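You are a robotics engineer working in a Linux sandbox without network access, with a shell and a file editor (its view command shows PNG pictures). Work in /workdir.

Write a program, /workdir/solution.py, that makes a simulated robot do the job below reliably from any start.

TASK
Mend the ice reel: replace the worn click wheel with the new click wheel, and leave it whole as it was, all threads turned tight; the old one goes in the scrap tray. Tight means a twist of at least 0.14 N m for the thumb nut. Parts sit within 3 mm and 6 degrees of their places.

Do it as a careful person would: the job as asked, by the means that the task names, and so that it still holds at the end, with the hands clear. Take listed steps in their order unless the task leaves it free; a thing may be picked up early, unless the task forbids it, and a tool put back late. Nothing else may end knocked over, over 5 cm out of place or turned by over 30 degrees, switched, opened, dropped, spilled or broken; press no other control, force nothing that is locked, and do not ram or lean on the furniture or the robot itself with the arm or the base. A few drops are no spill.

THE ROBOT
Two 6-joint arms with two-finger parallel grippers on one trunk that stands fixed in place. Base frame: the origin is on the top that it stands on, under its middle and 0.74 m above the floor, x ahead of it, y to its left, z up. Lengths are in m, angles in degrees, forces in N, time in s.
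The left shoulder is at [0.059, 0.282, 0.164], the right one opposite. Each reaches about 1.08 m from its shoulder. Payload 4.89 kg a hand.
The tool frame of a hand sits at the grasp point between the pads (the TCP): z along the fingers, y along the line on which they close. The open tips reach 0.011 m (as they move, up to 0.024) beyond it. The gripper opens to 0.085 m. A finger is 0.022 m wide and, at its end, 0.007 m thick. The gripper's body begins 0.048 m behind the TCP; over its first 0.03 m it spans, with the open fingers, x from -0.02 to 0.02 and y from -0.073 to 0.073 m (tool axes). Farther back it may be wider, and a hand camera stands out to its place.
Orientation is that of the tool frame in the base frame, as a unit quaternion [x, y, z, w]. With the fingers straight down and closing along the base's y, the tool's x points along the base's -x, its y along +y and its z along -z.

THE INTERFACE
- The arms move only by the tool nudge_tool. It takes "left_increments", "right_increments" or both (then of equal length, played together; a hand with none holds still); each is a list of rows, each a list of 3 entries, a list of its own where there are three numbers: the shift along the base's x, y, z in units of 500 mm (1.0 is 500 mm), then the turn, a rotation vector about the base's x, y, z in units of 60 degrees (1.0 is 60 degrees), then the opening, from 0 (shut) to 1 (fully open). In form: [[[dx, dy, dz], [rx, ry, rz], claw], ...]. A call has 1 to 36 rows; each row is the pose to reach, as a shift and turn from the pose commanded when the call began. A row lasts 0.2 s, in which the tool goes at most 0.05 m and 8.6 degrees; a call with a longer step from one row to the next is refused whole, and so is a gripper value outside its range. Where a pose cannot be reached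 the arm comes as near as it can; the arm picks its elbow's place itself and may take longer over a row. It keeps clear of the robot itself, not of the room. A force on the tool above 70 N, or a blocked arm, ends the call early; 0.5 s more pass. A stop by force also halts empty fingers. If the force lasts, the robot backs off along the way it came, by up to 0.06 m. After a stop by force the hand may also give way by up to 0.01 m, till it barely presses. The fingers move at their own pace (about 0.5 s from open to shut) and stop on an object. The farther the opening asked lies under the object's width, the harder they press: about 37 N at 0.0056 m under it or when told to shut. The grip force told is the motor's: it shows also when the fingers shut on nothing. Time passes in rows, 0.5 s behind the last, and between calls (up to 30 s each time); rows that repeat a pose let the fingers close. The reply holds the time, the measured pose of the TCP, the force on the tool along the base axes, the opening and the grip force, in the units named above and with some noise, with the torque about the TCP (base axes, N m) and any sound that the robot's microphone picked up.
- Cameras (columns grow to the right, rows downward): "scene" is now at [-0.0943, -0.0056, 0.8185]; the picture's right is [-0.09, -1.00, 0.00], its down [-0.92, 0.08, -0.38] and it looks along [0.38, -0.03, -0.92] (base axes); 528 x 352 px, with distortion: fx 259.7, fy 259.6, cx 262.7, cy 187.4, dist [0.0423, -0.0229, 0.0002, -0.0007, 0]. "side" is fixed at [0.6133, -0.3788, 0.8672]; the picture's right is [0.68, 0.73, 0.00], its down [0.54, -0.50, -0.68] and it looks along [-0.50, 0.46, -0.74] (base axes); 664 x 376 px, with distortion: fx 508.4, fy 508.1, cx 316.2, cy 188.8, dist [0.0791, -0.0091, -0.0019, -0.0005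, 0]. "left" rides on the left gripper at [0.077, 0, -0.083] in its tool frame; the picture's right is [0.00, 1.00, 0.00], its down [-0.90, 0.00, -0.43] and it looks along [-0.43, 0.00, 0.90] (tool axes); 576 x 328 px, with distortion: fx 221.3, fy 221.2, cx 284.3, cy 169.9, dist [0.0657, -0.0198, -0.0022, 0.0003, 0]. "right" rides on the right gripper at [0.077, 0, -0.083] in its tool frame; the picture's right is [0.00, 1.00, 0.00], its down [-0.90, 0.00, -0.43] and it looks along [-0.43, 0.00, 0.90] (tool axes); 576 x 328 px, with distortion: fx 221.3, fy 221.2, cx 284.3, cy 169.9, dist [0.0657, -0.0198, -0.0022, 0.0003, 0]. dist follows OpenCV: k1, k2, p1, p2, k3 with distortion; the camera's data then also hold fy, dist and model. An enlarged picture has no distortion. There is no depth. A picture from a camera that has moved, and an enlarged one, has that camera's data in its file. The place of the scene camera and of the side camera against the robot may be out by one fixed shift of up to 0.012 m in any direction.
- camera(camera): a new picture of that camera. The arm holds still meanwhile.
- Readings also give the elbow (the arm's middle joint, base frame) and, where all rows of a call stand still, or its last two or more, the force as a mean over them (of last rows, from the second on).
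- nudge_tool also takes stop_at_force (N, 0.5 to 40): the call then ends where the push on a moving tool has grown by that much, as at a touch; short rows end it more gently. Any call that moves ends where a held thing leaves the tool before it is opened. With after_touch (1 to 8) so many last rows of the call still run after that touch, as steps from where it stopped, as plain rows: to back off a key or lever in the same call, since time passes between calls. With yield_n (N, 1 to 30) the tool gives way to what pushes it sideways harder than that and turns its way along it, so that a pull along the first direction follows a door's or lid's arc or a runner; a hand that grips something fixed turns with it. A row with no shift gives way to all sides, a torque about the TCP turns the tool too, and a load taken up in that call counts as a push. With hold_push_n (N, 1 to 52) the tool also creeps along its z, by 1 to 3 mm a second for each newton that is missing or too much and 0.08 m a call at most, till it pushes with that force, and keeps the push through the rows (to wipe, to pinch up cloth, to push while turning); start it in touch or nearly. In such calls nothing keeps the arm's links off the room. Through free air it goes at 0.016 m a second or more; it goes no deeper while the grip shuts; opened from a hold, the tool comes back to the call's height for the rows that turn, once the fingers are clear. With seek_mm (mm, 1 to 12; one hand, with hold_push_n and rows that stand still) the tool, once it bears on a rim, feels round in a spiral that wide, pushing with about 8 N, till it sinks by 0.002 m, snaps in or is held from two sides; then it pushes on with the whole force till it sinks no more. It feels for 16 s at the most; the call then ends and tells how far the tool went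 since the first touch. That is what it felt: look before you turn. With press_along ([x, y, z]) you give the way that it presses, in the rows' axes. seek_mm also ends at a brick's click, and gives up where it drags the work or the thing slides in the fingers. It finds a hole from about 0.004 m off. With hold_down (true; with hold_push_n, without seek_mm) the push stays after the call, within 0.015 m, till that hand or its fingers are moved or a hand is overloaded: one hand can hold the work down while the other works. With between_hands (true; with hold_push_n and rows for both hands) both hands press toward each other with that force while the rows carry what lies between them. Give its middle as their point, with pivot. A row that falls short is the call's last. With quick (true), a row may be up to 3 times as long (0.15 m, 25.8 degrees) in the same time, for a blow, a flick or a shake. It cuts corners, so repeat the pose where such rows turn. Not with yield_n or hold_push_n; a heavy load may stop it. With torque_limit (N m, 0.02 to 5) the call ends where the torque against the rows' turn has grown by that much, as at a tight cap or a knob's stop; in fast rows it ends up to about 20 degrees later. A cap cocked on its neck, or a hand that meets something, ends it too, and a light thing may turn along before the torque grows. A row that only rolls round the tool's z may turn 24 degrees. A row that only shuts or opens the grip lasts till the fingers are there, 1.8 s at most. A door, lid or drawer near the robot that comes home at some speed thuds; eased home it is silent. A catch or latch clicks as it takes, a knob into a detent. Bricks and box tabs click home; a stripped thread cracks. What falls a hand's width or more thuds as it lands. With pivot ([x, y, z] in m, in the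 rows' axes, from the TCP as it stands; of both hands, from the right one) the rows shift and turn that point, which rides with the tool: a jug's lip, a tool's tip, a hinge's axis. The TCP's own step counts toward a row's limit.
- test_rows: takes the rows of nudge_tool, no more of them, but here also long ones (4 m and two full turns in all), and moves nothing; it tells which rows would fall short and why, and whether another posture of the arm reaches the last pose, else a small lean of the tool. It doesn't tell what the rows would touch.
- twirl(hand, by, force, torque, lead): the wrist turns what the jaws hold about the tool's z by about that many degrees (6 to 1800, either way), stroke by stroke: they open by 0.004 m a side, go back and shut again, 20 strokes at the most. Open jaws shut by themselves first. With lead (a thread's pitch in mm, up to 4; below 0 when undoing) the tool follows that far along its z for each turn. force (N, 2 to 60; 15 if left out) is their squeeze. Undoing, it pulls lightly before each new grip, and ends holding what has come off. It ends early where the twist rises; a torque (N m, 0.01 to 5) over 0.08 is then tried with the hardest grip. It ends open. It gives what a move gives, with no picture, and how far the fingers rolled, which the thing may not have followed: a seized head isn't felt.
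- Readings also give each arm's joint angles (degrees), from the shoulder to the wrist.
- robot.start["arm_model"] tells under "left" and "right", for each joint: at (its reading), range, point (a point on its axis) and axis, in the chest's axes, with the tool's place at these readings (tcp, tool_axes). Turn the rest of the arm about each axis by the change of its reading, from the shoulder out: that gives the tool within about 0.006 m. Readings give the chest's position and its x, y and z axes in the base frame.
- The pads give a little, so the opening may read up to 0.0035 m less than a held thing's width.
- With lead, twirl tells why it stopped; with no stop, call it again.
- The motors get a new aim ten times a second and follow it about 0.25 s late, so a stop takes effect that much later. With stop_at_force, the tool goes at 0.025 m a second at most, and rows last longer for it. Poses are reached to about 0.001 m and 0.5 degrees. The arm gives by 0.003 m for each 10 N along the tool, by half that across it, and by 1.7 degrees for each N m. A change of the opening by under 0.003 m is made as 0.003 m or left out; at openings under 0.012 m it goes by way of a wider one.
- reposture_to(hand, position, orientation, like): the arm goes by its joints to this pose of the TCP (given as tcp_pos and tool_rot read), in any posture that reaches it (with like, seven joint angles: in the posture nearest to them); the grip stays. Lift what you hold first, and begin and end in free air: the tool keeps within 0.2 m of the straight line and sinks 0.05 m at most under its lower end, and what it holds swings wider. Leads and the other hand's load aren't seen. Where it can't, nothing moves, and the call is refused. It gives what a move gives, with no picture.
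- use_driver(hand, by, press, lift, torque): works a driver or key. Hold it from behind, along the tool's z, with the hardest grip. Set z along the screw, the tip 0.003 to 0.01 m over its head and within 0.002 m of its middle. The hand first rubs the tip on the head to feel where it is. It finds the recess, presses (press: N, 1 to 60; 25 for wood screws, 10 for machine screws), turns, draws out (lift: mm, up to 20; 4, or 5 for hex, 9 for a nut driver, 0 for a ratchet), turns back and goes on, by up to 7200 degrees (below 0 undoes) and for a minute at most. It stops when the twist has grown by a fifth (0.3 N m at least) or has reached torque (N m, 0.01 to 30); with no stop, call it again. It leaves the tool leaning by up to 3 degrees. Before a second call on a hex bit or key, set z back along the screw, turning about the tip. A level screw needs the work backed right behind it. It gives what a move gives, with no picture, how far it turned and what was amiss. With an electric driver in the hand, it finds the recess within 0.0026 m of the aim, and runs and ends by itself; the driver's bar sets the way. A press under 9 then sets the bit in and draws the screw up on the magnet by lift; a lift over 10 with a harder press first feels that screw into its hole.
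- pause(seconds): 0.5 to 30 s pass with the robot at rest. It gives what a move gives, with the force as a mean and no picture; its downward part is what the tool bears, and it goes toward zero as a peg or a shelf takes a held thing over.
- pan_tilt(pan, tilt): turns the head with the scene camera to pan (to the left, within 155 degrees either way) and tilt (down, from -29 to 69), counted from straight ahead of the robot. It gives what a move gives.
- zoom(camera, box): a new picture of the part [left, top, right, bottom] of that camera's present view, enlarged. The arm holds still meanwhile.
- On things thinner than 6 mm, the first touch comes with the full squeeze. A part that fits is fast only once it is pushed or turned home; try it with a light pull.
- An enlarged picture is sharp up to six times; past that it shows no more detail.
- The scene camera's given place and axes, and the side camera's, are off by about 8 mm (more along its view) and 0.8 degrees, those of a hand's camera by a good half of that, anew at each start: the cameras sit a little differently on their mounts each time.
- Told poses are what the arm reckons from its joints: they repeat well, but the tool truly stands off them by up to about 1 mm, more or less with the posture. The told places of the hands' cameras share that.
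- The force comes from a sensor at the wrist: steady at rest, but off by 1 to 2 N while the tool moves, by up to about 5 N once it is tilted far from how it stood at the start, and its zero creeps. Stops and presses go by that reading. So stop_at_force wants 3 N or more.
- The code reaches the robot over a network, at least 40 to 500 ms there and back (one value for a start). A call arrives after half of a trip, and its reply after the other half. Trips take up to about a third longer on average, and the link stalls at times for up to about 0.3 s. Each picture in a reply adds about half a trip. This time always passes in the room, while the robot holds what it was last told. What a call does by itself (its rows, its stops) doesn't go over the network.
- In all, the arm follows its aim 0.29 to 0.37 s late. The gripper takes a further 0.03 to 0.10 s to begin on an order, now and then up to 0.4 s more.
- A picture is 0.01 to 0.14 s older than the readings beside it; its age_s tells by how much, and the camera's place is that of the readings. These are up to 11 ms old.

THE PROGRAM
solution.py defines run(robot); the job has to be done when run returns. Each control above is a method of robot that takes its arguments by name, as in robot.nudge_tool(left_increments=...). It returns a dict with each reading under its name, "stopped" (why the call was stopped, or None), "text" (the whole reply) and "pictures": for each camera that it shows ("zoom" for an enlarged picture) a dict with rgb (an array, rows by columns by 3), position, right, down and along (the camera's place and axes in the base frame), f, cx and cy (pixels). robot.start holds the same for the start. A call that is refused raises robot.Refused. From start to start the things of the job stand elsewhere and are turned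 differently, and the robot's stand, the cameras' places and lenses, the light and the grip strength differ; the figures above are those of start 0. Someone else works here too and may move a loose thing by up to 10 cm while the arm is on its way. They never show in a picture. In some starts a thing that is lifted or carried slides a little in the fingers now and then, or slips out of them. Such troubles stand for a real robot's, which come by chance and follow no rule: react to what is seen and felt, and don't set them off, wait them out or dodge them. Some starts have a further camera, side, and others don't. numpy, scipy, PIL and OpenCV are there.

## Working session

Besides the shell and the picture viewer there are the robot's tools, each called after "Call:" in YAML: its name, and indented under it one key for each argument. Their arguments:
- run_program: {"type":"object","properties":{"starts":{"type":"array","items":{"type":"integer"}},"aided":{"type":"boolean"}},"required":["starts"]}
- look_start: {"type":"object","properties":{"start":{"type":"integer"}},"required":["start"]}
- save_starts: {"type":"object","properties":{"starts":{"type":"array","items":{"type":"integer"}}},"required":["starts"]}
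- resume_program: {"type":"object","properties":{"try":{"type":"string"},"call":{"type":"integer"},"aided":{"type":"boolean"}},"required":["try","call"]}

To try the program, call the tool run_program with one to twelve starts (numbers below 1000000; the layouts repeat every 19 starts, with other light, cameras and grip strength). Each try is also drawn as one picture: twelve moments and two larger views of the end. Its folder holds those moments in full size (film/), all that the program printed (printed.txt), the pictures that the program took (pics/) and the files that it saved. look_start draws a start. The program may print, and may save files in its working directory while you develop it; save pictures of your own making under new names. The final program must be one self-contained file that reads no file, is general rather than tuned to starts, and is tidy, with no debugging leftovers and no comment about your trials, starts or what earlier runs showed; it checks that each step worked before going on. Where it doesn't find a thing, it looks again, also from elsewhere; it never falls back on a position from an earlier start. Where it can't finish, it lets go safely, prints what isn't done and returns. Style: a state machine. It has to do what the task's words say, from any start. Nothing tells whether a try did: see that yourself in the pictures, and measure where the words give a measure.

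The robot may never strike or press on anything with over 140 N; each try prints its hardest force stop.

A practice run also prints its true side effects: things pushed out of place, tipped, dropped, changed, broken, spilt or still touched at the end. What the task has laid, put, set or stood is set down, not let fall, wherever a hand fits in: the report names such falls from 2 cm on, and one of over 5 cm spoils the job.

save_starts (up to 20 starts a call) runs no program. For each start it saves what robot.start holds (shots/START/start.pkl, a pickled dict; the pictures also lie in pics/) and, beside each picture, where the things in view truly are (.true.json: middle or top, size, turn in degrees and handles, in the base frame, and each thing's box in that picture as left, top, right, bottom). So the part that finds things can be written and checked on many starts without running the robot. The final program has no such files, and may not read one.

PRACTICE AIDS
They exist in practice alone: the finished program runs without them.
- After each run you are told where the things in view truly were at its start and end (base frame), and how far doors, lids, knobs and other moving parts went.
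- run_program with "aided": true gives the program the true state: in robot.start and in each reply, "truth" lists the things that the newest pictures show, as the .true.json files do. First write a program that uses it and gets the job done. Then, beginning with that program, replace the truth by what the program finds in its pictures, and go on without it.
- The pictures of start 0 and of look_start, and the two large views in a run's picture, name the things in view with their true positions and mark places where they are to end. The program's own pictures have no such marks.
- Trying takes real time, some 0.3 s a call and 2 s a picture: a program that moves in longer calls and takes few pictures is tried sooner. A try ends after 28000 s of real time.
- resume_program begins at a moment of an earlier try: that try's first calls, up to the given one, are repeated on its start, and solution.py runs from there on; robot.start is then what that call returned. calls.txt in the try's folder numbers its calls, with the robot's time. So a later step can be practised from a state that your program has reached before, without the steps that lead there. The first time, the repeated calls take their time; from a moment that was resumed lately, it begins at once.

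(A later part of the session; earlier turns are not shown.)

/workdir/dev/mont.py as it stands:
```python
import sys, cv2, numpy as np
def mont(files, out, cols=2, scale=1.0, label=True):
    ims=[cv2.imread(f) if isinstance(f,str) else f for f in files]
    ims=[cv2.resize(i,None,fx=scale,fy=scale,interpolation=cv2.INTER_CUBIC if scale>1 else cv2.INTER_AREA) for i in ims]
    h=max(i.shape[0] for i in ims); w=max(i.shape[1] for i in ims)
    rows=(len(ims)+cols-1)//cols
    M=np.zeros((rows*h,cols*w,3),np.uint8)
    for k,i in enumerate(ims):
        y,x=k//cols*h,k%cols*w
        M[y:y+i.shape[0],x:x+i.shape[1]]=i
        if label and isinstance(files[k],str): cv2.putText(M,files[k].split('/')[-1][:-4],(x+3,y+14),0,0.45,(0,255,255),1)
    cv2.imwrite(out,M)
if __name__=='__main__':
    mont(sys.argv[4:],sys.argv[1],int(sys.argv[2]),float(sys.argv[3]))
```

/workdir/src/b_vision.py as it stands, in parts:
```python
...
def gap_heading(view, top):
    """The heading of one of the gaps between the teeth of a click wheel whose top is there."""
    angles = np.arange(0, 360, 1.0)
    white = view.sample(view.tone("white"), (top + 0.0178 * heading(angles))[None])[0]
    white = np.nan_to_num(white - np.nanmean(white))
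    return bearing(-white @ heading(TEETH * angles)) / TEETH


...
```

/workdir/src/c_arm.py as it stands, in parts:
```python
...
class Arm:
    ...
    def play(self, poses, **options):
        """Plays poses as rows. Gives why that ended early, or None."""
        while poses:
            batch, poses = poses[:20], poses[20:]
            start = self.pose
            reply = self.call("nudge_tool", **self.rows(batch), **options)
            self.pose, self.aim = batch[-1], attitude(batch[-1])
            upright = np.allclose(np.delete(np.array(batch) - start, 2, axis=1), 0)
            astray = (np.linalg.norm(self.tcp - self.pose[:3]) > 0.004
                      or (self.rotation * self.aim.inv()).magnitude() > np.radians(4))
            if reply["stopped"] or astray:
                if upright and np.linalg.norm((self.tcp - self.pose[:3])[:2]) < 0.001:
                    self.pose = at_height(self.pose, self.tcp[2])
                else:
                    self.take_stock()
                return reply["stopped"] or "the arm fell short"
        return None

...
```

```bash
cd /workdir; for s in 0 1 5 7 9 11; do echo "##### $s"; grep -E "^(==|[a-z_]+:|    mount)|left the tool" runs/011_start$s/printed.txt | sed -e 's/ real.*//' | cut -c1-150 | awk '{printf "%s; ", $0} END {print ""}' | sed -e 's/== //g' -e 's/click wheel//g' -e 's/thumb //g' -e 's/drag //g'; done
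```

```text
##### 0
0 survey nut []; 52.1 calibrate nut [right];     mount [ 0.0005  0.0014  0.0012  0.0033  0.0045 -0.0124] axis [0.1804 0.0695 0.074 ] misfit 0.09;     mount [ 0.0009  0.005   0.0006  0.0076 -0.0069  0.0008] axis [0.1802 0.07   0.074 ] misfit 0.08; 148.0 unscrew nut [left]; 377.3 set_aside nut [left]; 391.3 grasp collar [left]; 411.4 set_aside collar [left]; 426.6 grasp spool [left]; 448.0 set_aside spool [left]; 461.9 grasp worn  [left]; 487.0 scrap worn  [left]; 510.1 grasp new  [left]; 530.9 fit new  [left]; 560.3 grasp spool [left]; 580.6 fit spool [left]; 605.9 grasp collar [left]; 625.5 fit collar [left]; 646.9 grasp nut [left]; 667.5 start_thread nut [left]; 693.6 tighten nut [left]; 857.2 inspect  [left]; 
##### 1
0 survey nut []; 42.2 calibrate nut [right];     mount [ 0.0059 -0.0011  0.0005  0.0054 -0.0107  0.0004] axis [ 0.2305 -0.0794  0.074 ] misfit 0.16;     mount [-0.0002  0.0002  0.0067  0.0027 -0.0022 -0.005 ] axis [ 0.23  -0.08   0.074] misfit 0.04; 135.9 unscrew nut [left]; 382.1 set_aside nut [left]; 399.7 grasp collar [left]; 418.2 set_aside collar [left]; 432.4 grasp spool [left]; 452.6 set_aside spool [left]; 466.9 grasp worn  [left]; 488.7 scrap worn  [left]; scrap: something is in the way of the worn ; 506.2 recover worn  [left]; 509.2 set_aside worn  [left]; 522.3 grasp worn  [left]; 540.7 scrap worn  [left]; scrap: something is in the way of the worn ; 551.0 recover worn  [left]; 554.0 set_aside worn  [left]; 566.8 grasp worn  [left]; 585.7 scrap worn  [left]; scrap: something is in the way of the worn ; 596.4 recover worn  [left]; 599.4 set_aside worn  [left]; 612.3 grasp worn  [left]; 630.4 scrap worn  [left]; scrap: something is in the way of the worn ; 641.6 recover worn  [left]; 644.7 set_aside worn  [left]; 658.0 grasp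 worn  [left]; 676.6 scrap worn  [left]; scrap: something is in the way of the worn ; 687.4 recover worn  [left]; 690.4 set_aside worn  [left]; 703.2 grasp worn  [left]; 721.5 scrap worn  [left]; scrap: something is in the way of the worn ; 732.4 recover worn  [left]; 735.4 set_aside worn  [left]; 748.5 grasp worn  [left]; 766.2 scrap worn  [left]; scrap: something is in the way of the worn ; 776.6 recover worn  [left]; 779.7 set_aside worn  [left]; 792.5 grasp worn  [left]; 810.4 scrap worn  [left]; scrap: something is in the way of the worn ; 821.4 give_up worn  [left]; 
##### 5
0 survey nut []; 37.8 calibrate nut [right];     mount [-0.0046 -0.0047 -0.0036  0.0059  0.0005  0.0203] axis [ 0.2811 -0.1296  0.074 ] misfit 0.22;     mount [-0.0043 -0.0014  0.0024  0.0024  0.     -0.0051] axis [ 0.2797 -0.1299  0.074 ] misfit 0.10; 129.3 unscrew nut [left]; 369.8 set_aside nut [left]; 387.6 grasp collar [left]; 406.4 set_aside collar [left]; 420.7 grasp spool [left]; 441.8 set_aside spool [left]; 456.2 grasp worn  [left]; 479.3 scrap worn  [left]; 505.3 grasp new  [left]; 524.5 fit new  [left]; 550.5 grasp spool [left]; 570.6 fit spool [left]; 591.4 grasp collar [left]; grasp: the fingers did not shut on the collar; 606.4 recover collar [left]; 611.9 locate collar [left]; 663.6 grasp collar [left]; 681.6 set_aside collar [left]; 696.4 grasp collar [left]; 714.5 fit collar [left]; 732.8 grasp nut [left]; 751.6 start_thread nut [left]; 783.9 tighten nut [left]; 945.9 inspect  [left]; 
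##### 7
0 survey nut []; 33.2 calibrate nut [right];     mount [-0.0003  0.0002  0.0006  0.0042 -0.0066 -0.0002] axis [0.28   0.0201 0.074 ] misfit 0.04;     mount [-0.0021 -0.0032 -0.0068  0.0009  0.0043 -0.0004] axis [0.2802 0.0202 0.074 ] misfit 0.06; 134.0 unscrew nut [left]; 372.5 set_aside nut [left]; 387.0 grasp collar [left]; 408.5 set_aside collar [left]; 423.4 grasp spool [left]; 446.9 set_aside spool [left]; 461.6 grasp worn  [left]; 487.7 scrap worn  [left]; 511.9 grasp new  [left]; 532.2 fit new  [left]; 537.2 set_aside new  [left]; 551.9 grasp new  [left]; 575.6 fit new  [left]; 598.6 grasp spool [left]; 620.8 fit spool [left]; 648.2 grasp collar [left]; 668.6 fit collar [left]; 690.6 grasp nut [left]; 711.5 start_thread nut [left]; 739.5 tighten nut [left]; 915.7 inspect  [left]; 
##### 9
0 survey nut []; 36.8 calibrate nut [right];     mount [ 0.0012 -0.0086 -0.0111  0.0082  0.0027  0.0019] axis [ 0.231  -0.0803  0.074 ] misfit 0.10;     mount [-0.0052 -0.0009 -0.0065 -0.0076 -0.0066  0.0004] axis [ 0.2301 -0.0801  0.074 ] misfit 0.06; 136.3 unscrew nut [left]; 376.0 set_aside nut [left]; 394.0 grasp collar [left]; 415.9 set_aside collar [left]; 431.3 grasp spool [left]; 454.4 set_aside spool [left]; 468.7 grasp worn  [left]; 495.6 scrap worn  [left]; 525.4 grasp new  [left]; 541.0 grasp new  [left]; 560.3 set_aside new  [left]; 577.2 grasp new  [left]; 596.8 fit new  [left]; 620.1 grasp spool [left]; 639.6 fit spool [left]; 666.2 grasp collar [left]; 687.3 fit collar [left]; 710.2 grasp nut [left]; 731.7 start_thread nut [left]; 768.5 tighten nut [left]; 961.8 inspect  [left]; 
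##### 11
0 survey nut []; survey: the reel, the new  or the tray was not found; 136.5 recover nut [right]; 141.3 survey nut [right]; 225.2 calibrate nut [right];     mount [-0.0006 -0.0017  0.0184  0.0031 -0.0094  0.0065] axis [ 0.33   -0.0301  0.074 ] misfit 0.06;     mount [-0.0019  0.001  -0.0018  0.0051 -0.0101  0.0091] axis [ 0.3306 -0.0306  0.074 ] misfit 0.07; 325.8 unscrew nut [left]; 556.8 set_aside nut [left]; 571.7 grasp collar [left]; 593.0 set_aside collar [left]; 609.1 grasp spool [left]; 631.5 set_aside spool [left]; 646.6 grasp worn  [left]; 672.6 scrap worn  [left]; 704.3 grasp new  [left]; 714.9 grasp new  [left]; 732.7 fit new  [left]; 755.7 grasp spool [left]; 777.4 fit spool [left]; 799.6 grasp collar [left]; 819.5 fit collar [left]; 843.4 grasp nut [left]; 863.6 start_thread nut [left]; 907.4 tighten nut [left]; 1083.6 inspect  [left]; 
```

```bash
cd /workdir && sh() { awk -v a=$2 -v b=$3 '/^== /{t=$2+0} t>=a && t<b' runs/011_start$1/printed.txt | cut -c1-200 | sed -e "s/nudge_tool //" -e "s/'stop_at_force'/saf/"; }; echo "#### 5"; sh 5 591 715; echo "#### 7"; sh 7 423 447; sh 7 511 650; echo "### 11"; sh 11 0 225 | grep -v "^      " | cut -c1-170
```

```text
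#### 5
== 591.4 grasp drag collar [left] real 613
    approach left [  0.181   -0.0016   0.0251 -60.       0.    ] of 86 merit 0.0180
    fit_rims #43 drag collar mid [ 0.1809 -0.0019  0.005 ] tilt 0.0 m 0.52 true ([0.181, -0.002, 0.005], -60.0, 0)
      604.4 {saf: 5.0} p [0.181, -0.002, 0.0249] F [-0.2, 0.6, 1.0] Tz 0.0 w 0.0441 : 
grasp: the fingers did not shut on the drag collar
== 606.4 recover drag collar [left] real 627
== 611.9 locate drag collar [left] real 631
    fit_rims #46 drag collar mid [ 0.3    -0.1698  0.005 ] tilt 0.0 m 0.12 true ([0.128, -0.064, 0.005], -64.0, 0)
    fit_rims #47 drag collar mid [ 0.2855 -0.0032  0.005 ] tilt 0.0 m 0.13 true ([0.128, -0.064, 0.005], -64.0, 0)
    fit_rims #48 drag collar mid [ 0.2858 -0.0993  0.005 ] tilt 0.0 m 0.13 true ([0.128, -0.064, 0.005], -64.0, 0)
    fit_rims #49 drag collar mid [ 0.2858 -0.07    0.005 ] tilt 0.0 m 0.14 true ([0.128, -0.064, 0.005], -64.0, 0)
    fit_rims #51 drag collar mid [ 0.2786 -0.0042  0.005 ] tilt 0.0 m 0.12 true ([0.128, -0.064, 0.005], -64.0, 0)
    fit_rims #52 drag collar mid [ 0.2829 -0.0716  0.005 ] tilt 0.0 m 0.15 true ([0.128, -0.064, 0.005], -64.0, 0)
    fit_rims #54 drag collar mid [ 0.2828 -0.164   0.005 ] tilt 0.0 m 0.14 true ([0.128, -0.064, 0.005], -64.0, 0)
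    fit_rims #56 drag collar mid [ 0.2906 -0.1762  0.005 ] tilt 0.0 m 0.17 true ([0.128, -0.064, 0.005], -64.0, 0)
    fit_rims #57 drag collar mid [ 0.2825 -0.0135  0.005 ] tilt 0.0 m 0.13 true ([0.128, -0.064, 0.005], -64.0, 0)
    fit_rims #58 drag collar mid [ 0.2819 -0.09    0.005 ] tilt 0.0 m 0.18 true ([0.128, -0.064, 0.005], -64.0, 0)
    fit_rims #59 drag collar mid [ 0.2827 -0.109   0.005 ] tilt 0.0 m 0.17 true ([0.128, -0.064, 0.005], -64.0, 0)
    fit_rims #61 drag collar mid [ 0.1283 -0.0636  0.005 ] tilt 0.0 m 0.49 true ([0.128, -0.064, 0.005], -64.0, 0)
== 663.6 grasp drag collar [left] real 685
    approach left [ 0.1312 -0.0619  0.0267 30.     10.    ] of 13 merit -0.0046
    fit_rims #62 drag collar mid [ 0.1282 -0.0633  0.005 ] tilt 0.0 m 0.48 true ([0.128, -0.064, 0.005], -64.0, 0)
      676.1 {saf: 5.0} p [0.1306, -0.0616, 0.0269] F [-0.1, 0.5, 0.9] Tz 0.01 w 0.0441 : 
    fit_rims #63 drag collar mid [ 0.1282 -0.0626  0.005 ] tilt 0.0 m 0.44 true ([0.128, -0.064, 0.005], -64.0, 0)
== 681.6 set_aside drag collar [left] real 702
    approach left [  0.1814  -0.0025   0.0269 -60.      10.    ] of 24 merit 0.0297
      689.6 {saf: 5.0} p [0.1808, -0.0025, 0.0314] F [0.1, 0.2, 0.9] Tz 0.01 w 0.0281 : 
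      691.5 {saf: 5.0} p [0.1812, -0.0028, 0.027] F [-0.2, -0.2, 1.5] Tz 0.0 w 0.0281 : stopped in row 6 (left hand): touch
    fit_rims #64 drag collar mid [ 0.18   -0.0004  0.005 ] tilt 0.0 m 0.46 true ([0.18, 0.0, 0.005], -154.0, 0)
== 696.4 grasp drag collar [left] real 717
    approach left [  0.18    -0.0004   0.0251 -60.       0.    ] of 82 merit 0.0180
    fit_rims #65 drag collar mid [ 0.1798 -0.0003  0.005 ] tilt 0.0 m 0.52 true ([0.18, 0.0, 0.005], -154.0, 0)
      709.2 {saf: 5.0} p [0.1793, -0.0001, 0.0247] F [0.0, 0.1, 1.2] Tz 0.01 w 0.0435 : 
    fit_rims #66 drag collar mid [ 0.1797 -0.0005  0.005 ] tilt 0.0 m 0.42 true ([0.179, -0.001, 0.005], -154.0, 0)
== 714.5 fit drag collar [left] real 735
    fit_rims #67 drag collar mid [ 0.2798 -0.1293  0.115 ] tilt 0.0 m 0.50 true ([0.28, -0.129, 0.115], 175.0, 0)
    fit_rims #67 drag collar mid [ 0.2798 -0.1284  0.1162] tilt 0.8 m 0.52 true ([0.28, -0.129, 0.115], 175.0, 0)
    hold mm [-0.3  0.  24.7] -> [ 0.9  0.2 23.4] w 0.0281
      724.5 {saf: 6.0} p [0.2791, -0.1305, 0.1094] F [-0.3, 0.7, 0.9] Tz 0.01 w 0.0281 : 
      725.9 {saf: 8.0} p [0.2795, -0.1305, 0.1] F [0.0, 1.0, 1.2] Tz -0.02 w 0.0281 : 
      727.9 {saf: 6.0} p [0.2795, -0.1304, 0.0986] F [-0.1, 0.7, 1.6] Tz 0.0 w 0.0281 : stopped in row 6 (left hand): touch
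    fit_rims #68 drag collar mid [ 0.2798 -0.1303  0.079 ] tilt 0.0 m 0.42 true ([0.28, -0.13, 0.079], 175.0, 0)
#### 7
== 423.4 grasp spool [left] real 398
    approach left [  0.2802   0.0202   0.0728 -45.       0.    ] of 22 merit 0.0088
    fit_rims #25 spool mid [0.2801 0.0204 0.063 ] tilt 0.0 m 0.58 true ([0.28, 0.02, 0.069], -90.0, 0)
    knob_heading #25 -90.74939735634987 true ([0.28, 0.02, 0.069], -90.0, 0)
      436.0 {saf: 5.0} p [0.2804, 0.0199, 0.0728] F [0.2, -0.4, 0.8] Tz -0.01 w 0.0748 : 
    fit_rims #26 spool mid [0.2803 0.0202 0.063 ] tilt 0.0 m 0.51 true ([0.28, 0.02, 0.069], -90.0, 0)
      444.0 {saf: 30.0} p [0.2803, 0.0203, 0.1187] F [0.1, -0.6, -0.2] Tz -0.04 w 0.0575 : 
    fit_rims #27 spool mid [0.2799 0.0207 0.1401] tilt 0.0 m 0.48 true ([0.28, 0.02, 0.146], -90.0, 0)
    fit_rims #27 spool mid [0.2802 0.0203 0.1395] tilt 0.0 m 0.55 true ([0.28, 0.02, 0.146], -90.0, 0)
    hold mm [ 0.5  0.  20.8] -> [ 0.1  0.1 21.4] w 0.0575
== 446.9 set_aside spool [left] real 421
    approach left [  0.21    -0.1201   0.0214 -30.       0.    ] of 12 merit 0.0246
      453.8 {saf: 5.0} p [0.2103, -0.1202, 0.0255] F [0.1, -0.6, 0.0] Tz 0.0 w 0.0575 : 
      456.2 {saf: 5.0} p [0.2105, -0.1205, 0.0212] F [0.0, -0.8, 1.1] Tz -0.01 w 0.0575 : stopped in row 8 (left hand): touch
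    fit_rims #28 spool mid [ 0.2102 -0.1202  0.011 ] tilt 0.0 m 0.70 true ([0.21, -0.12, 0.017], -75.0, 0)
== 511.9 grasp new click wheel [left] real 500
    approach left [  0.3977  -0.2342   0.0243 -45.       0.    ] of 59 merit 0.0147
    fit_rims #34 new click wheel mid [ 0.3989 -0.2315  0.005 ] tilt 0.0 m 0.21 true ([0.399, -0.232, 0.005], 96.0, 0)
      526.3 {saf: 5.0} p [0.3991, -0.2317, 0.0246] F [-0.2, -0.3, 0.1] Tz -0.01 w 0.0537 : 
    fit_rims #35 new click wheel mid [ 0.3993 -0.232   0.005 ] tilt 0.0 m 0.20 true ([0.399, -0.232, 0.005], 96.0, 0)
== 532.2 fit new click wheel [left] real 520
    fit_rims #36 new click wheel mid [0.2806 0.0207 0.1146] tilt 0.0 m 0.20 true ([0.281, 0.021, 0.115], 50.0, 0)
    fit_rims #36 new click wheel mid [0.2809 0.0273 0.1212] tilt 14.6 m 0.17 true ([0.281, 0.021, 0.115], 50.0, 0)
    hold mm [ 0.3  0.  24.6] -> [ 8.   0.4 17.8] w 0.0371
== 537.2 set_aside new click wheel [left] real 528
    approach left [   0.382    -0.2396    0.0178 -180.        0.    ] of 12 merit 0.0329
      546.5 {saf: 5.0} p [0.3825, -0.2398, 0.0245] F [-0.1, -0.9, 1.4] Tz -0.02 w 0.0371 : stopped in row 7 (left hand): touch
    fit_rims #37 new click wheel mid [ 0.3826 -0.2394  0.005 ] tilt 0.0 m 0.23 true ([0.383, -0.24, 0.005], -40.0, 0)
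== 551.9 grasp new click wheel [left] real 542
    approach left [  0.3826  -0.2394   0.0243 -45.       0.    ] of 72 merit 0.0179
    fit_rims #38 new click wheel mid [ 0.3831 -0.2398  0.005 ] tilt 0.0 m 0.23 true ([0.383, -0.24, 0.005], -40.0, 0)
      569.7 {saf: 5.0} p [0.3833, -0.2394, 0.0241] F [-0.3, 0.0, 0.2] Tz 0.0 w 0.0541 : 
    fit_rims #39 new click wheel mid [ 0.3836 -0.2394  0.005 ] tilt 0.0 m 0.21 true ([0.383, -0.239, 0.005], -40.0, 0)
== 575.6 fit new click wheel [left] real 564
    fit_rims #40 new click wheel mid [0.2802 0.0208 0.1152] tilt 0.0 m 0.21 true ([0.28, 0.021, 0.115], -85.0, 0)
    fit_rims #40 new click wheel mid [0.2802 0.0211 0.1155] tilt 0.0 m 0.22 true ([0.28, 0.021, 0.115], -85.0, 0)
    hold mm [-0.1 -0.  24.1] -> [ 0.5  0.1 23.9] w 0.0377
    gap_heading #40 -7.175525647478659 true ([0.28, 0.021, 0.115], -85.0, 0)
      586.9 {saf: 6.0} p [0.2801, 0.0197, 0.11] F [0.0, -0.1, 0.6] Tz -0.01 w 0.0377 : 
      590.7 {saf: 8.0} p [0.2802, 0.0196, 0.0694] F [-0.3, -0.3, 0.8] Tz -0.01 w 0.0377 : 
      592.9 {saf: 6.0} p [0.2804, 0.0192, 0.0666] F [-0.6, -0.4, 1.1] Tz -0.01 w 0.0377 : stopped in row 7 (left hand): touch
    fit_rims #41 new click wheel mid [0.2802 0.02   0.047 ] tilt 0.0 m 0.15 true ([0.28, 0.02, 0.047], -87.0, 0)
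== 598.6 grasp spool [left] real 588
    approach left [  0.2102  -0.1202   0.0208 -30.       0.    ] of 109 merit 0.0177
    fit_rims #42 spool mid [ 0.2103 -0.1203  0.011 ] tilt 0.0 m 0.68 true ([0.21, -0.12, 0.017], -75.0, 0)
      614.9 {saf: 5.0} p [0.2105, -0.1201, 0.0204] F [0.1, -0.1, 0.2] Tz -0.02 w 0.0745 : 
    fit_rims #43 spool mid [ 0.2104 -0.1199  0.011 ] tilt 0.0 m 0.57 true ([0.21, -0.12, 0.017], -75.0, 0)
== 620.8 fit spool [left] real 611
    fit_rims #44 spool mid [0.2804 0.0205 0.1209] tilt 0.0 m 0.54 true ([0.28, 0.02, 0.127], -75.0, 0)
    fit_rims #44 spool mid [0.2806 0.0203 0.1206] tilt 0.2 m 0.55 true ([0.28, 0.02, 0.127], -75.0, 0)
    hold mm [ 0.1 -0.  20.4] -> [-0.   0.2 20.7] w 0.0575
    knob_heading #44 -58.823649528764484 true ([0.28, 0.02, 0.127], -75.0, 0)
      637.1 {saf: 6.0} p [0.2799, 0.0197, 0.107] F [-0.6, 0.0, 0.4] Tz -0.01 w 0.0575 : 
      640.3 {saf: 8.0} p [0.2799, 0.0194, 0.076] F [-0.2, 0.0, 0.1] Tz -0.01 w 0.0575 : 
      642.7 {saf: 6.0} p [0.28, 0.0194, 0.0726] F [-0.3, 0.1, 1.1] Tz 0.0 w 0.0575 : stopped in row 7 (left hand): touch
    fit_rims #45 spool mid [0.2803 0.0199 0.063 ] tilt 0.0 m 0.60 true ([0.28, 0.02, 0.069], -107.0, 0)
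== 648.2 grasp drag collar [left] real 639
    approach left [  0.1655  -0.0464   0.0251 -90.       0.    ] of 70 merit 0.0177
    fit_rims #46 drag collar mid [ 0.1657 -0.0461  0.005 ] tilt 0.0 m 0.51 true ([0.165, -0.046, 0.005], -90.0, 0)
      662.8 {saf: 5.0} p [0.1653, -0.0461, 0.0252] F [-0.4, 0.1, 0.3] Tz 0.0 w 0.0432 : 
    fit_rims #47 drag collar mid [ 0.1652 -0.0463  0.005 ] tilt 0.0 m 0.40 true ([0.165, -0.046, 0.005], -90.0, 0)
### 11
== 0 survey thumb nut [] real 0
    find_leaflet #1 [  0.5844  -0.0034 -10.125 ] true ([0.582, 0.006, 0.133], -100.0, 0)
    find_tray #2 [ 0.313 -0.382 91.5  ] true ([0.32, -0.37, 0.004], -90.0, None)
    fit_rims #3 new click wheel mid [0.2708 0.0508 0.005 ] tilt 0.0 m 0.13 true ([0.276, 0.046, 0.005], 38.0, 0)
    fit_rims #6 spool mid [ 0.3096 -0.071   0.063 ] tilt 0.0 m 0.15 true ([0.33, -0.03, 0.069], -90.0, 0)
    fit_rims #8 spool mid [ 0.3186 -0.112   0.063 ] tilt 0.0 m 0.16 true ([0.33, -0.03, 0.069], -90.0, 0)
    fit_rims #11 spool mid [ 0.3255 -0.1072  0.063 ] tilt 0.0 m 0.20 true ([0.33, -0.03, 0.069], -90.0, 0)
    fit_rims #14 spool mid [ 0.2433 -0.6335  0.063 ] tilt 0.0 m 0.12 true ([0.33, -0.03, 0.069], -90.0, 0)
    fit_rims #15 spool mid [ 0.3333 -0.0815  0.063 ] tilt 0.0 m 0.14 true ([0.33, -0.03, 0.069], -90.0, 0)
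    fit_rims #19 spool mid [ 0.3148 -0.1224  0.063 ] tilt 0.0 m 0.15 true ([0.33, -0.03, 0.069], -90.0, 0)
    fit_rims #20 spool mid [ 0.4317 -0.6305  0.063 ] tilt 0.0 m 0.09 true ([0.33, -0.03, 0.069], -90.0, 0)
    fit_rims #22 spool mid [ 0.3156 -0.1059  0.063 ] tilt 0.0 m 0.19 true ([0.33, -0.03, 0.069], -90.0, 0)
    fit_rims #23 spool mid [ 0.0594 -0.05    0.063 ] tilt 0.0 m 0.13 true ([0.33, -0.03, 0.069], -90.0, 0)
    fit_rims #25 spool mid [0.0742 0.02   0.063 ] tilt 0.0 m 0.14 true ([0.33, -0.03, 0.069], -90.0, 0)
survey: the reel, the new click wheel or the tray was not found
== 136.5 recover thumb nut [right] real 135
== 141.3 survey thumb nut [right] real 141
    fit_rims #30 spool mid [ 0.3094 -0.0714  0.063 ] tilt 0.0 m 0.15 true ([0.33, -0.03, 0.069], -90.0, 0)
    fit_rims #32 spool mid [ 0.3181 -0.112   0.063 ] tilt 0.0 m 0.16 true ([0.33, -0.03, 0.069], -90.0, 0)
    fit_rims #35 spool mid [ 0.3212 -0.1124  0.063 ] tilt 0.0 m 0.17 true ([0.33, -0.03, 0.069], -90.0, 0)
    fit_rims #38 spool mid [ 0.3344 -0.0828  0.063 ] tilt 0.0 m 0.13 true ([0.33, -0.03, 0.069], -90.0, 0)
    fit_rims #39 spool mid [ 0.2275 -0.6341  0.063 ] tilt 0.0 m 0.10 true ([0.33, -0.03, 0.069], -90.0, 0)
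    fit_rims #44 spool mid [ 0.3187 -0.1185  0.063 ] tilt 0.0 m 0.16 true ([0.33, -0.03, 0.069], -90.0, 0)
    fit_rims #45 spool mid [ 0.3226 -0.0447  0.063 ] tilt 0.0 m 0.24 true ([0.33, -0.03, 0.069], -90.0, 0)
    find_rod #43 95.75
```

```bash
cd /workdir && cat > dev/pp.py <<'E'
import glob, json, pickle, cv2, numpy as np, sys
sys.path.insert(0,'/workdir/dev')
from mont import mont
def files(run): return sorted((x for x in glob.glob(f'/workdir/runs/{run}/pics/*.png') if '/000_' not in x), key=lambda x:int(x.split('/')[-1].split('_')[0]))
if __name__=='__main__':
    # pp.py out cols scale run:n,n,n run:n...
    ims=[]
    for a in sys.argv[4:]:
        run,ns=a.split(':'); f=files(run)
        for n in ns.split(','):
            im=cv2.imread(f[int(n)-1]); cv2.putText(im,f'{run} #{n}',(3,16),0,0.55,(0,255,255),2); ims.append(im)
    mont(ims,sys.argv[1],int(sys.argv[2]),float(sys.argv[3]))
E
python3 dev/pp.py pics/m1.png 3 0.8 011_start0:1 011_start1:1 011_start5:1 011_start7:1 011_start9:1 011_start11:1,4,5,43 011_start5:45,50,60
```

```text
(no output)
```

View /workdir/pics/m1.png

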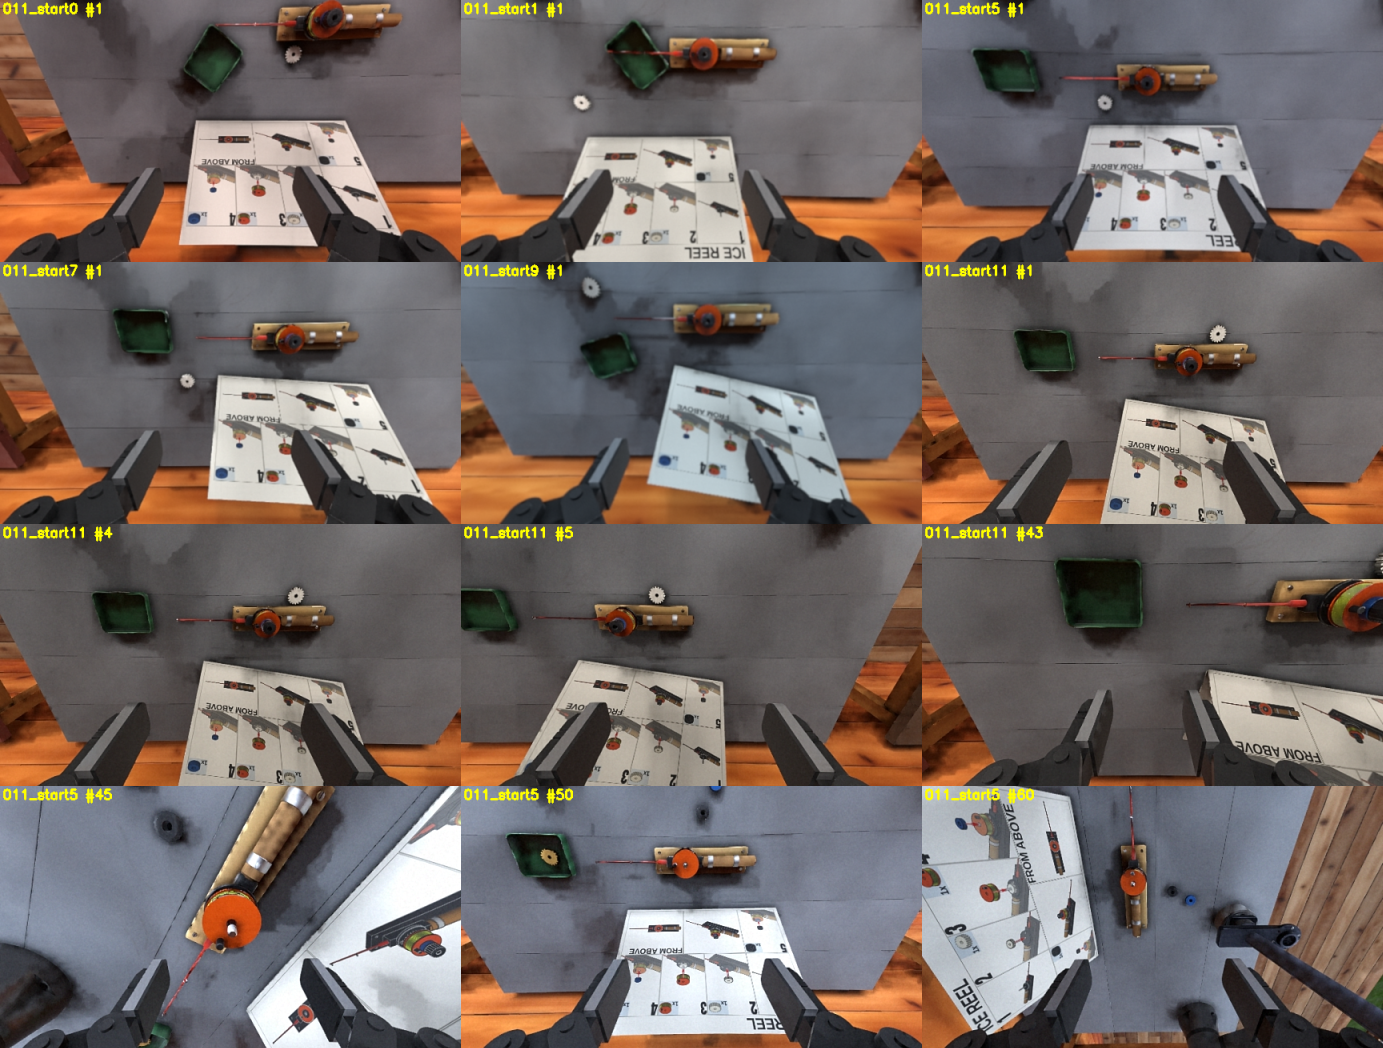

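```bash
cd /workdir && grep -h -E "knob_heading" runs/011_start*/printed.txt | cut -c1-120; for s in 0 5 7 9 11; do echo "### $s"; awk '/^== /{st=$3" "$4" "$5} /fit_rims/{a=b;b=$0} /hold mm/{print st; print a; print b; print $0}' runs/011_start$s/printed.txt | sed -e 's/    fit_rims//' -e 's/ click wheel//' -e 's/thumb //' -e 's/drag //' -e 's/ mid / /' | paste - - - - | awk -F'\t' '{split($2,p," true "); split($3,q,"\\["); print $1" |"p[1]" | ["q[2]"["q[3]" |"$4}' | sed -e 's/  */ /g' -e 's/tilt 0.0 m/m/' -e 's/hold mm//'; done
```

```text
    knob_heading #33 -90.27394791026654 true ([0.18, 0.07, 0.069], -90.0, 0)
    knob_heading #48 -75.00702460188708 true ([0.18, 0.07, 0.127], -76.0, 0)
    knob_heading #28 -91.89463659639941 true ([0.23, -0.08, 0.069], -90.0, 0)
    knob_heading #66 -90.5879400716447 true ([0.33, -0.03, 0.069], -90.0, 0)
    knob_heading #83 -73.34258552832883 true ([0.33, -0.03, 0.127], -75.0, 0)
    knob_heading #25 -89.4690665076676 true ([0.28, -0.13, 0.069], -90.0, 0)
    knob_heading #41 -57.849288304300444 true ([0.279, -0.13, 0.128], -59.0, 0)
    knob_heading #25 -90.74939735634987 true ([0.28, 0.02, 0.069], -90.0, 0)
    knob_heading #44 -58.823649528764484 true ([0.28, 0.02, 0.127], -75.0, 0)
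    knob_heading #25 -91.06355172377097 true ([0.23, -0.08, 0.069], -90.0, 0)
    knob_heading #45 -60.068565282111194 true ([0.23, -0.079, 0.127], -60.0, 0)
### 0
unscrew nut | #27 nut [0.1811 0.069 0.1309] m 0.34 | [0.18 0.0702 0.1328] tilt 0.4 m 0.42 true ([0.18, 0.07, 0.132], -86.0, 1) |  [ 0. 0. 27.1] -> [ 0.7 0.1 25.1] w 0.0262
grasp collar | #31 collar [0.1805 0.0699 0.1302] m 0.42 | [0.1805 0.0712 0.1318] tilt 0.6 m 0.48 true ([0.18, 0.07, 0.13], -90.0, 0) |  [ 0.3 -0. 24.7] -> [ 1.4 0.2 23.1] w 0.0262
grasp spool [left] | #35 spool [0.1802 0.07 0.1401] m 0.55 | [0.18 0.0702 0.1405] tilt 0.2 m 0.57 true ([0.18, 0.07, 0.146], -90.0, 0) |  [ 0.5 -0. 20.9] -> [ 0.5 0. 20.4] w 0.0577
grasp worn click | #39 worn [0.1799 0.0706 0.1309] m 0.24 | [0.1799 0.0706 0.1309] tilt 0.4 m 0.25 true ([0.18, 0.07, 0.131], -90.0, 0) |  [ 0.8 0. 24.1] -> [ 0.7 0.2 24. ] w 0.0367
fit new click | #44 new [0.1804 0.0705 0.1144] m 0.19 | [0.1804 0.0707 0.1148] tilt 0.3 m 0.21 true ([0.18, 0.07, 0.114], 155.0, 0) |  [ 0.3 0. 24. ] -> [ 1.1 0.2 23.6] w 0.0381
fit spool [left] | #48 spool [0.18 0.0702 0.1213] m 0.59 | [0.1801 0.0702 0.1213] tilt 0.0 m 0.59 true ([0.18, 0.07, 0.127], -76.0, 0) |  [ 0.8 -0. 20.8] -> [ 1. 0.2 20.6] w 0.0581
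fit collar | #52 collar [0.1802 0.0702 0.1151] m 0.41 | [0.1802 0.0717 0.117 ] tilt 0.5 m 0.51 true ([0.18, 0.071, 0.115], -74.0, 0) |  [ 0.6 -0. 25.1] -> [ 2.6 0.2 23.1] w 0.028
start_thread nut | #56 nut [0.1798 0.0729 0.1177] m 0.27 | [0.1801 0.0702 0.1206] tilt 0.0 m 0.38 true ([0.18, 0.07, 0.12], 64.0, 0) |  [-0.1 0. 26.8] -> [-0.3 0.2 24. ] w 0.0262
### 5
unscrew nut | #19 nut [ 0.2794 -0.1285 0.1308] m 0.37 | [ 0.2795 -0.1295 0.1318] tilt 0.8 m 0.39 true ([0.28, -0.13, 0.131], 59.0, 0) |  [ 0. 0. 27.1] -> [ 0. 0.2 25.9] w 0.0264
grasp collar | #23 collar [ 0.28 -0.1297 0.1307] m 0.45 | [ 0.2799 -0.1283 0.1323] tilt 1.4 m 0.47 true ([0.28, -0.13, 0.13], -90.0, 0) |  [-0. -0. 24.9] -> [ 1.3 0.2 23.1] w 0.0264
grasp spool [left] | #27 spool [ 0.28 -0.1296 0.1399] m 0.48 | [ 0.2802 -0.1297 0.1395] tilt 0.4 m 0.56 true ([0.28, -0.13, 0.146], -90.0, 0) |  [-0.1 -0. 21. ] -> [-0.3 0.2 21.3] w 0.0571
grasp worn click | #31 worn [ 0.2798 -0.1296 0.1306] m 0.22 | [ 0.2774 -0.1263 0.1328] tilt 14.0 m 0.17 true ([0.28, -0.13, 0.13], -90.0, 0) |  [ 0.1 0. 24.3] -> [ 2.6 -0.1 21.9] w 0.038
fit new click | #37 new [ 0.2799 -0.1298 0.115 ] m 0.24 | [ 0.2799 -0.1296 0.1152] tilt 0.2 m 0.24 true ([0.28, -0.129, 0.115], 97.0, 0) |  [ 0.2 -0. 24.1] -> [ 0.2 0.3 24. ] w 0.0377
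fit spool [left] | #41 spool [ 0.2798 -0.1294 0.1216] m 0.54 | [ 0.2797 -0.1294 0.1217] tilt 0.2 m 0.54 true ([0.279, -0.13, 0.128], -59.0, 0) |  [-0.3 0. 21.1] -> [-0.4 0.2 21. ] w 0.0571
fit collar | #67 collar [ 0.2798 -0.1293 0.115 ] m 0.50 | [ 0.2798 -0.1284 0.1162] tilt 0.8 m 0.52 true ([0.28, -0.129, 0.115], 175.0, 0) |  [-0.3 0. 24.7] -> [ 0.9 0.2 23.4] w 0.0281
start_thread nut | #71 nut [ 0.2793 -0.1302 0.118 ] m 0.37 | [ 0.2793 -0.1304 0.1181] tilt 0.6 m 0.38 true ([0.279, -0.13, 0.117], 59.0, 0) |  [-0.6 0. 26.6] -> [ 0.4 0.2 26.6] w 0.0267
### 7
unscrew nut | #19 nut [0.2808 0.0192 0.1316] m 0.40 | [0.2797 0.0203 0.1331] tilt 0.8 m 0.42 true ([0.28, 0.02, 0.132], -90.0, 0) |  [ 0. 0. 27.1] -> [ 0.3 0.1 25.5] w 0.0275
grasp collar | #23 collar [0.2801 0.0204 0.1294] m 0.48 | [0.2801 0.0215 0.1308] tilt 1.0 m 0.50 true ([0.28, 0.02, 0.129], -90.0, 0) |  [-0.1 0. 25.5] -> [ 1.2 0. 24. ] w 0.0265
grasp spool [left] | #27 spool [0.2799 0.0207 0.1401] m 0.48 | [0.2802 0.0203 0.1395] tilt 0.0 m 0.55 true ([0.28, 0.02, 0.146], -90.0, 0) |  [ 0.5 0. 20.8] -> [ 0.1 0.1 21.4] w 0.0575
grasp worn click | #31 worn [0.2799 0.0204 0.1307] m 0.23 | [0.2801 0.0202 0.1304] tilt 0.0 m 0.23 true ([0.28, 0.02, 0.131], -90.0, 0) |  [-0.1 -0. 24.4] -> [-0.1 -0. 24.6] w 0.0367
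fit new click | #36 new [0.2806 0.0207 0.1146] m 0.20 | [0.2809 0.0273 0.1212] tilt 14.6 m 0.17 true ([0.281, 0.021, 0.115], 50.0, 0) |  [ 0.3 0. 24.6] -> [ 8. 0.4 17.8] w 0.0371
fit new click | #40 new [0.2802 0.0208 0.1152] m 0.21 | [0.2802 0.0211 0.1155] tilt 0.0 m 0.22 true ([0.28, 0.021, 0.115], -85.0, 0) |  [-0.1 -0. 24.1] -> [ 0.5 0.1 23.9] w 0.0377
fit spool [left] | #44 spool [0.2804 0.0205 0.1209] m 0.54 | [0.2806 0.0203 0.1206] tilt 0.2 m 0.55 true ([0.28, 0.02, 0.127], -75.0, 0) |  [ 0.1 -0. 20.4] -> [-0. 0.2 20.7] w 0.0575
fit collar | #48 collar [0.2802 0.0189 0.1152] m 0.43 | [0.2802 0.0207 0.1173] tilt 1.0 m 0.49 true ([0.28, 0.019, 0.116], -90.0, 0) |  [ 0.1 0. 25.2] -> [ 1.4 0.1 23.1] w 0.0265
start_thread nut | #52 nut [0.2799 0.0206 0.1178] m 0.40 | [0.28 0.0205 0.118 ] tilt 0.2 m 0.40 true ([0.28, 0.02, 0.118], 46.0, 0) |  [-0. 0. 27.2] -> [-0.3 0. 27.1] w 0.0275
### 9
unscrew nut | #19 nut [ 0.2298 -0.0785 0.1307] m 0.31 | [ 0.2299 -0.0809 0.1334] tilt 1.6 m 0.37 true ([0.23, -0.08, 0.132], 57.0, 0) |  [ 0. 0. 27.1] -> [ 1.2 -0.1 24.3] w 0.0267
grasp collar | #23 collar [ 0.2297 -0.0802 0.1297] m 0.44 | [ 0.2295 -0.0782 0.132 ] tilt 1.2 m 0.49 true ([0.23, -0.08, 0.13], -90.0, 0) |  [-0.2 0. 25.4] -> [ 1.5 -0. 23.1] w 0.0265
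grasp spool [left] | #27 spool [ 0.2298 -0.0798 0.14 ] m 0.51 | [ 0.2302 -0.0805 0.1391] tilt 0.6 m 0.54 true ([0.23, -0.08, 0.146], -90.0, 0) |  [-0.1 0. 21. ] -> [-1. 0.1 21.8] w 0.0573
grasp worn click | #31 worn [ 0.2302 -0.08 0.1306] m 0.25 | [ 0.23 -0.0797 0.1311] tilt 0.6 m 0.25 true ([0.23, -0.08, 0.13], -90.0, 0) |  [-0.4 -0. 24.3] -> [ 0.1 0.2 23.7] w 0.038
fit new click | #41 new [ 0.2299 -0.0791 0.1155] m 0.24 | [ 0.2299 -0.0794 0.1151] tilt 0.6 m 0.25 true ([0.23, -0.079, 0.115], -176.0, 0) |  [-0.1 -0. 24.3] -> [-0.3 0.2 24.7] w 0.0375
fit spool [left] | #45 spool [ 0.2303 -0.0794 0.1205] m 0.52 | [ 0.2303 -0.0793 0.1204] tilt 0.2 m 0.53 true ([0.23, -0.079, 0.127], -60.0, 0) |  [ 0.3 -0. 20.7] -> [ 0.3 0.2 20.8] w 0.0573
fit collar | #49 collar [ 0.2305 -0.0802 0.1152] m 0.46 | [ 0.2305 -0.0787 0.1171] tilt 1.2 m 0.50 true ([0.231, -0.08, 0.115], -90.0, 0) |  [ 0.6 0. 24.8] -> [ 2.5 0. 23. ] w 0.0265
start_thread nut | #53 nut [ 0.2301 -0.0802 0.118 ] m 0.37 | [ 0.2302 -0.0819 0.1198] tilt 2.0 m 0.40 true ([0.23, -0.08, 0.118], 57.0, 0) |  [ 0.2 0. 26.8] -> [ 2.3 -0.1 25. ] w 0.0265
### 11
unscrew nut | #60 nut [ 0.3303 -0.0308 0.1315] m 0.41 | [ 0.3293 -0.0299 0.133 ] tilt 1.2 m 0.44 true ([0.33, -0.03, 0.132], -81.0, 0) |  [ 0. 0. 27.1] -> [ 0.8 -0.1 25.4] w 0.027
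grasp collar | #64 collar [ 0.3303 -0.0307 0.1304] m 0.44 | [ 0.3303 -0.0291 0.1324] tilt 1.0 m 0.48 true ([0.33, -0.03, 0.13], -90.0, 0) |  [ 0.2 -0. 24.9] -> [ 1.6 -0.1 22.8] w 0.0262
grasp spool [left] | #68 spool [ 0.33 -0.0307 0.1404] m 0.50 | [ 0.3301 -0.0308 0.14 ] tilt 0.2 m 0.53 true ([0.33, -0.03, 0.146], -90.0, 0) |  [ 0.3 0. 20.9] -> [ 0.6 -0.3 21.2] w 0.0578
grasp worn click | #72 worn [ 0.3299 -0.0305 0.1309] m 0.21 | [ 0.3312 -0.0314 0.129 ] tilt 2.0 m 0.21 true ([0.33, -0.03, 0.131], -90.0, 0) |  [ 0.2 -0. 23.8] -> [-1.5 0. 25.6] w 0.0369
fit new click | #79 new [ 0.3305 -0.0302 0.1144] m 0.23 | [ 0.3306 -0.0303 0.1142] tilt 0.7 m 0.25 true ([0.33, -0.029, 0.114], -31.0, 0) |  [ 0. -0. 23.7] -> [ 0.2 -0. 23.9] w 0.0376
fit spool [left] | #83 spool [ 0.3302 -0.0311 0.1212] m 0.59 | [ 0.3301 -0.0311 0.1213] tilt 0.2 m 0.59 true ([0.33, -0.03, 0.127], -75.0, 0) |  [-0.1 -0. 21. ] -> [ 0.3 -0.2 20.9] w 0.0578
fit collar | #87 collar [ 0.3304 -0.03 0.1152] m 0.45 | [ 0.3302 -0.0292 0.1163] tilt 0.4 m 0.48 true ([0.33, -0.029, 0.115], -84.0, 0) |  [ 0.2 0. 24.7] -> [ 1.2 -0.1 23.6] w 0.0262
start_thread nut | #91 nut [ 0.3307 -0.0305 0.1182] m 0.42 | [ 0.3311 -0.0315 0.1193] tilt 0.8 m 0.44 true ([0.331, -0.03, 0.118], 100.0, 0) |  [ 0.1 -0. 27.7] -> [ 1.2 -0.2 26.6] w 0.0274
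```

```bash
cd /workdir && sh() { awk -v a=$2 -v b=$3 '/^== /{t=$2+0} t>=a && t<b' runs/011_start$1/printed.txt | cut -c1-200 | sed -e "s/nudge_tool //" -e "s/'stop_at_force'/saf/"; }; sh 0 646 668 | head -9; sh 11 863 900;  python3 dev/pp.py pics/m1.png 3 0.8 011_start0:54,55,56 011_start7:44,36,48 011_start9:53,45,31
```

```text
== 646.9 grasp thumb nut [left] real 664
    approach left [  0.2854   0.1193   0.0271 -30.       0.    ] of 100 merit 0.0180
    fit_rims #54 thumb nut mid [0.2854 0.1192 0.008 ] tilt 0.0 m 0.39 true ([0.285, 0.119, 0.008], -66.0, 0)
      662.0 {saf: 5.0} p [0.2853, 0.1192, 0.0268] F [0.0, 0.8, 0.8] Tz 0.03 w 0.0437 : 
    fit_rims #55 thumb nut mid [0.2857 0.119  0.008 ] tilt 0.0 m 0.35 true ([0.285, 0.119, 0.008], -66.0, 0)
== 667.5 start_thread thumb nut [left] real 687
    fit_rims #56 thumb nut mid [0.1798 0.0729 0.1177] tilt 0.0 m 0.27 true ([0.18, 0.07, 0.12], 64.0, 0)
    fit_rims #56 thumb nut mid [0.1801 0.0702 0.1206] tilt 0.0 m 0.38 true ([0.18, 0.07, 0.12], 64.0, 0)
    hold mm [-0.1  0.  26.8] -> [-0.3  0.2 24. ] w 0.0262
== 863.6 start_thread thumb nut [left] real 902
    fit_rims #91 thumb nut mid [ 0.3307 -0.0305  0.1182] tilt 0.0 m 0.42 true ([0.331, -0.03, 0.118], 100.0, 0)
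    fit_rims #91 thumb nut mid [ 0.3311 -0.0315  0.1193] tilt 0.8 m 0.44 true ([0.331, -0.03, 0.118], 100.0, 0)
    hold mm [ 0.1 -0.  27.7] -> [ 1.2 -0.2 26.6] w 0.0274
      883.3 {saf: 6.0} p [0.3294, -0.0294, 0.12] F [-0.3, -0.9, 0.8] Tz -0.04 w 0.0277 : stopped in row 9 (left hand): touch
      892.9 {'hold_push_n': 8, 'seek_mm': 4} p [0.3294, -0.0268, 0.1176] F [-1.1, -0.3, 0.6] Tz 0.01 w 0.027 : the left tool went since the first touch: [-0.0004, 0.0025, -0.0022] | stopped
      897.9 {'hold_push_n': 5, 'torque_limit': 0.12} p [0.3326, -0.0331, 0.1172] F [3.1, -4.3, 2.9] Tz 0.0 w 0.027 : 
      902.8 {'hold_push_n': 5, 'torque_limit': 0.12} p [0.3267, -0.0296, 0.1167] F [-9.4, 2.8, 4.6] Tz 0.0 w 0.027 : 
      904.9 {saf: 5.0} p [0.3268, -0.0296, 0.1167] F [-5.8, -0.8, 0.9] Tz -0.01 w 0.027 : stopped in row 6 (left hand): touch
```

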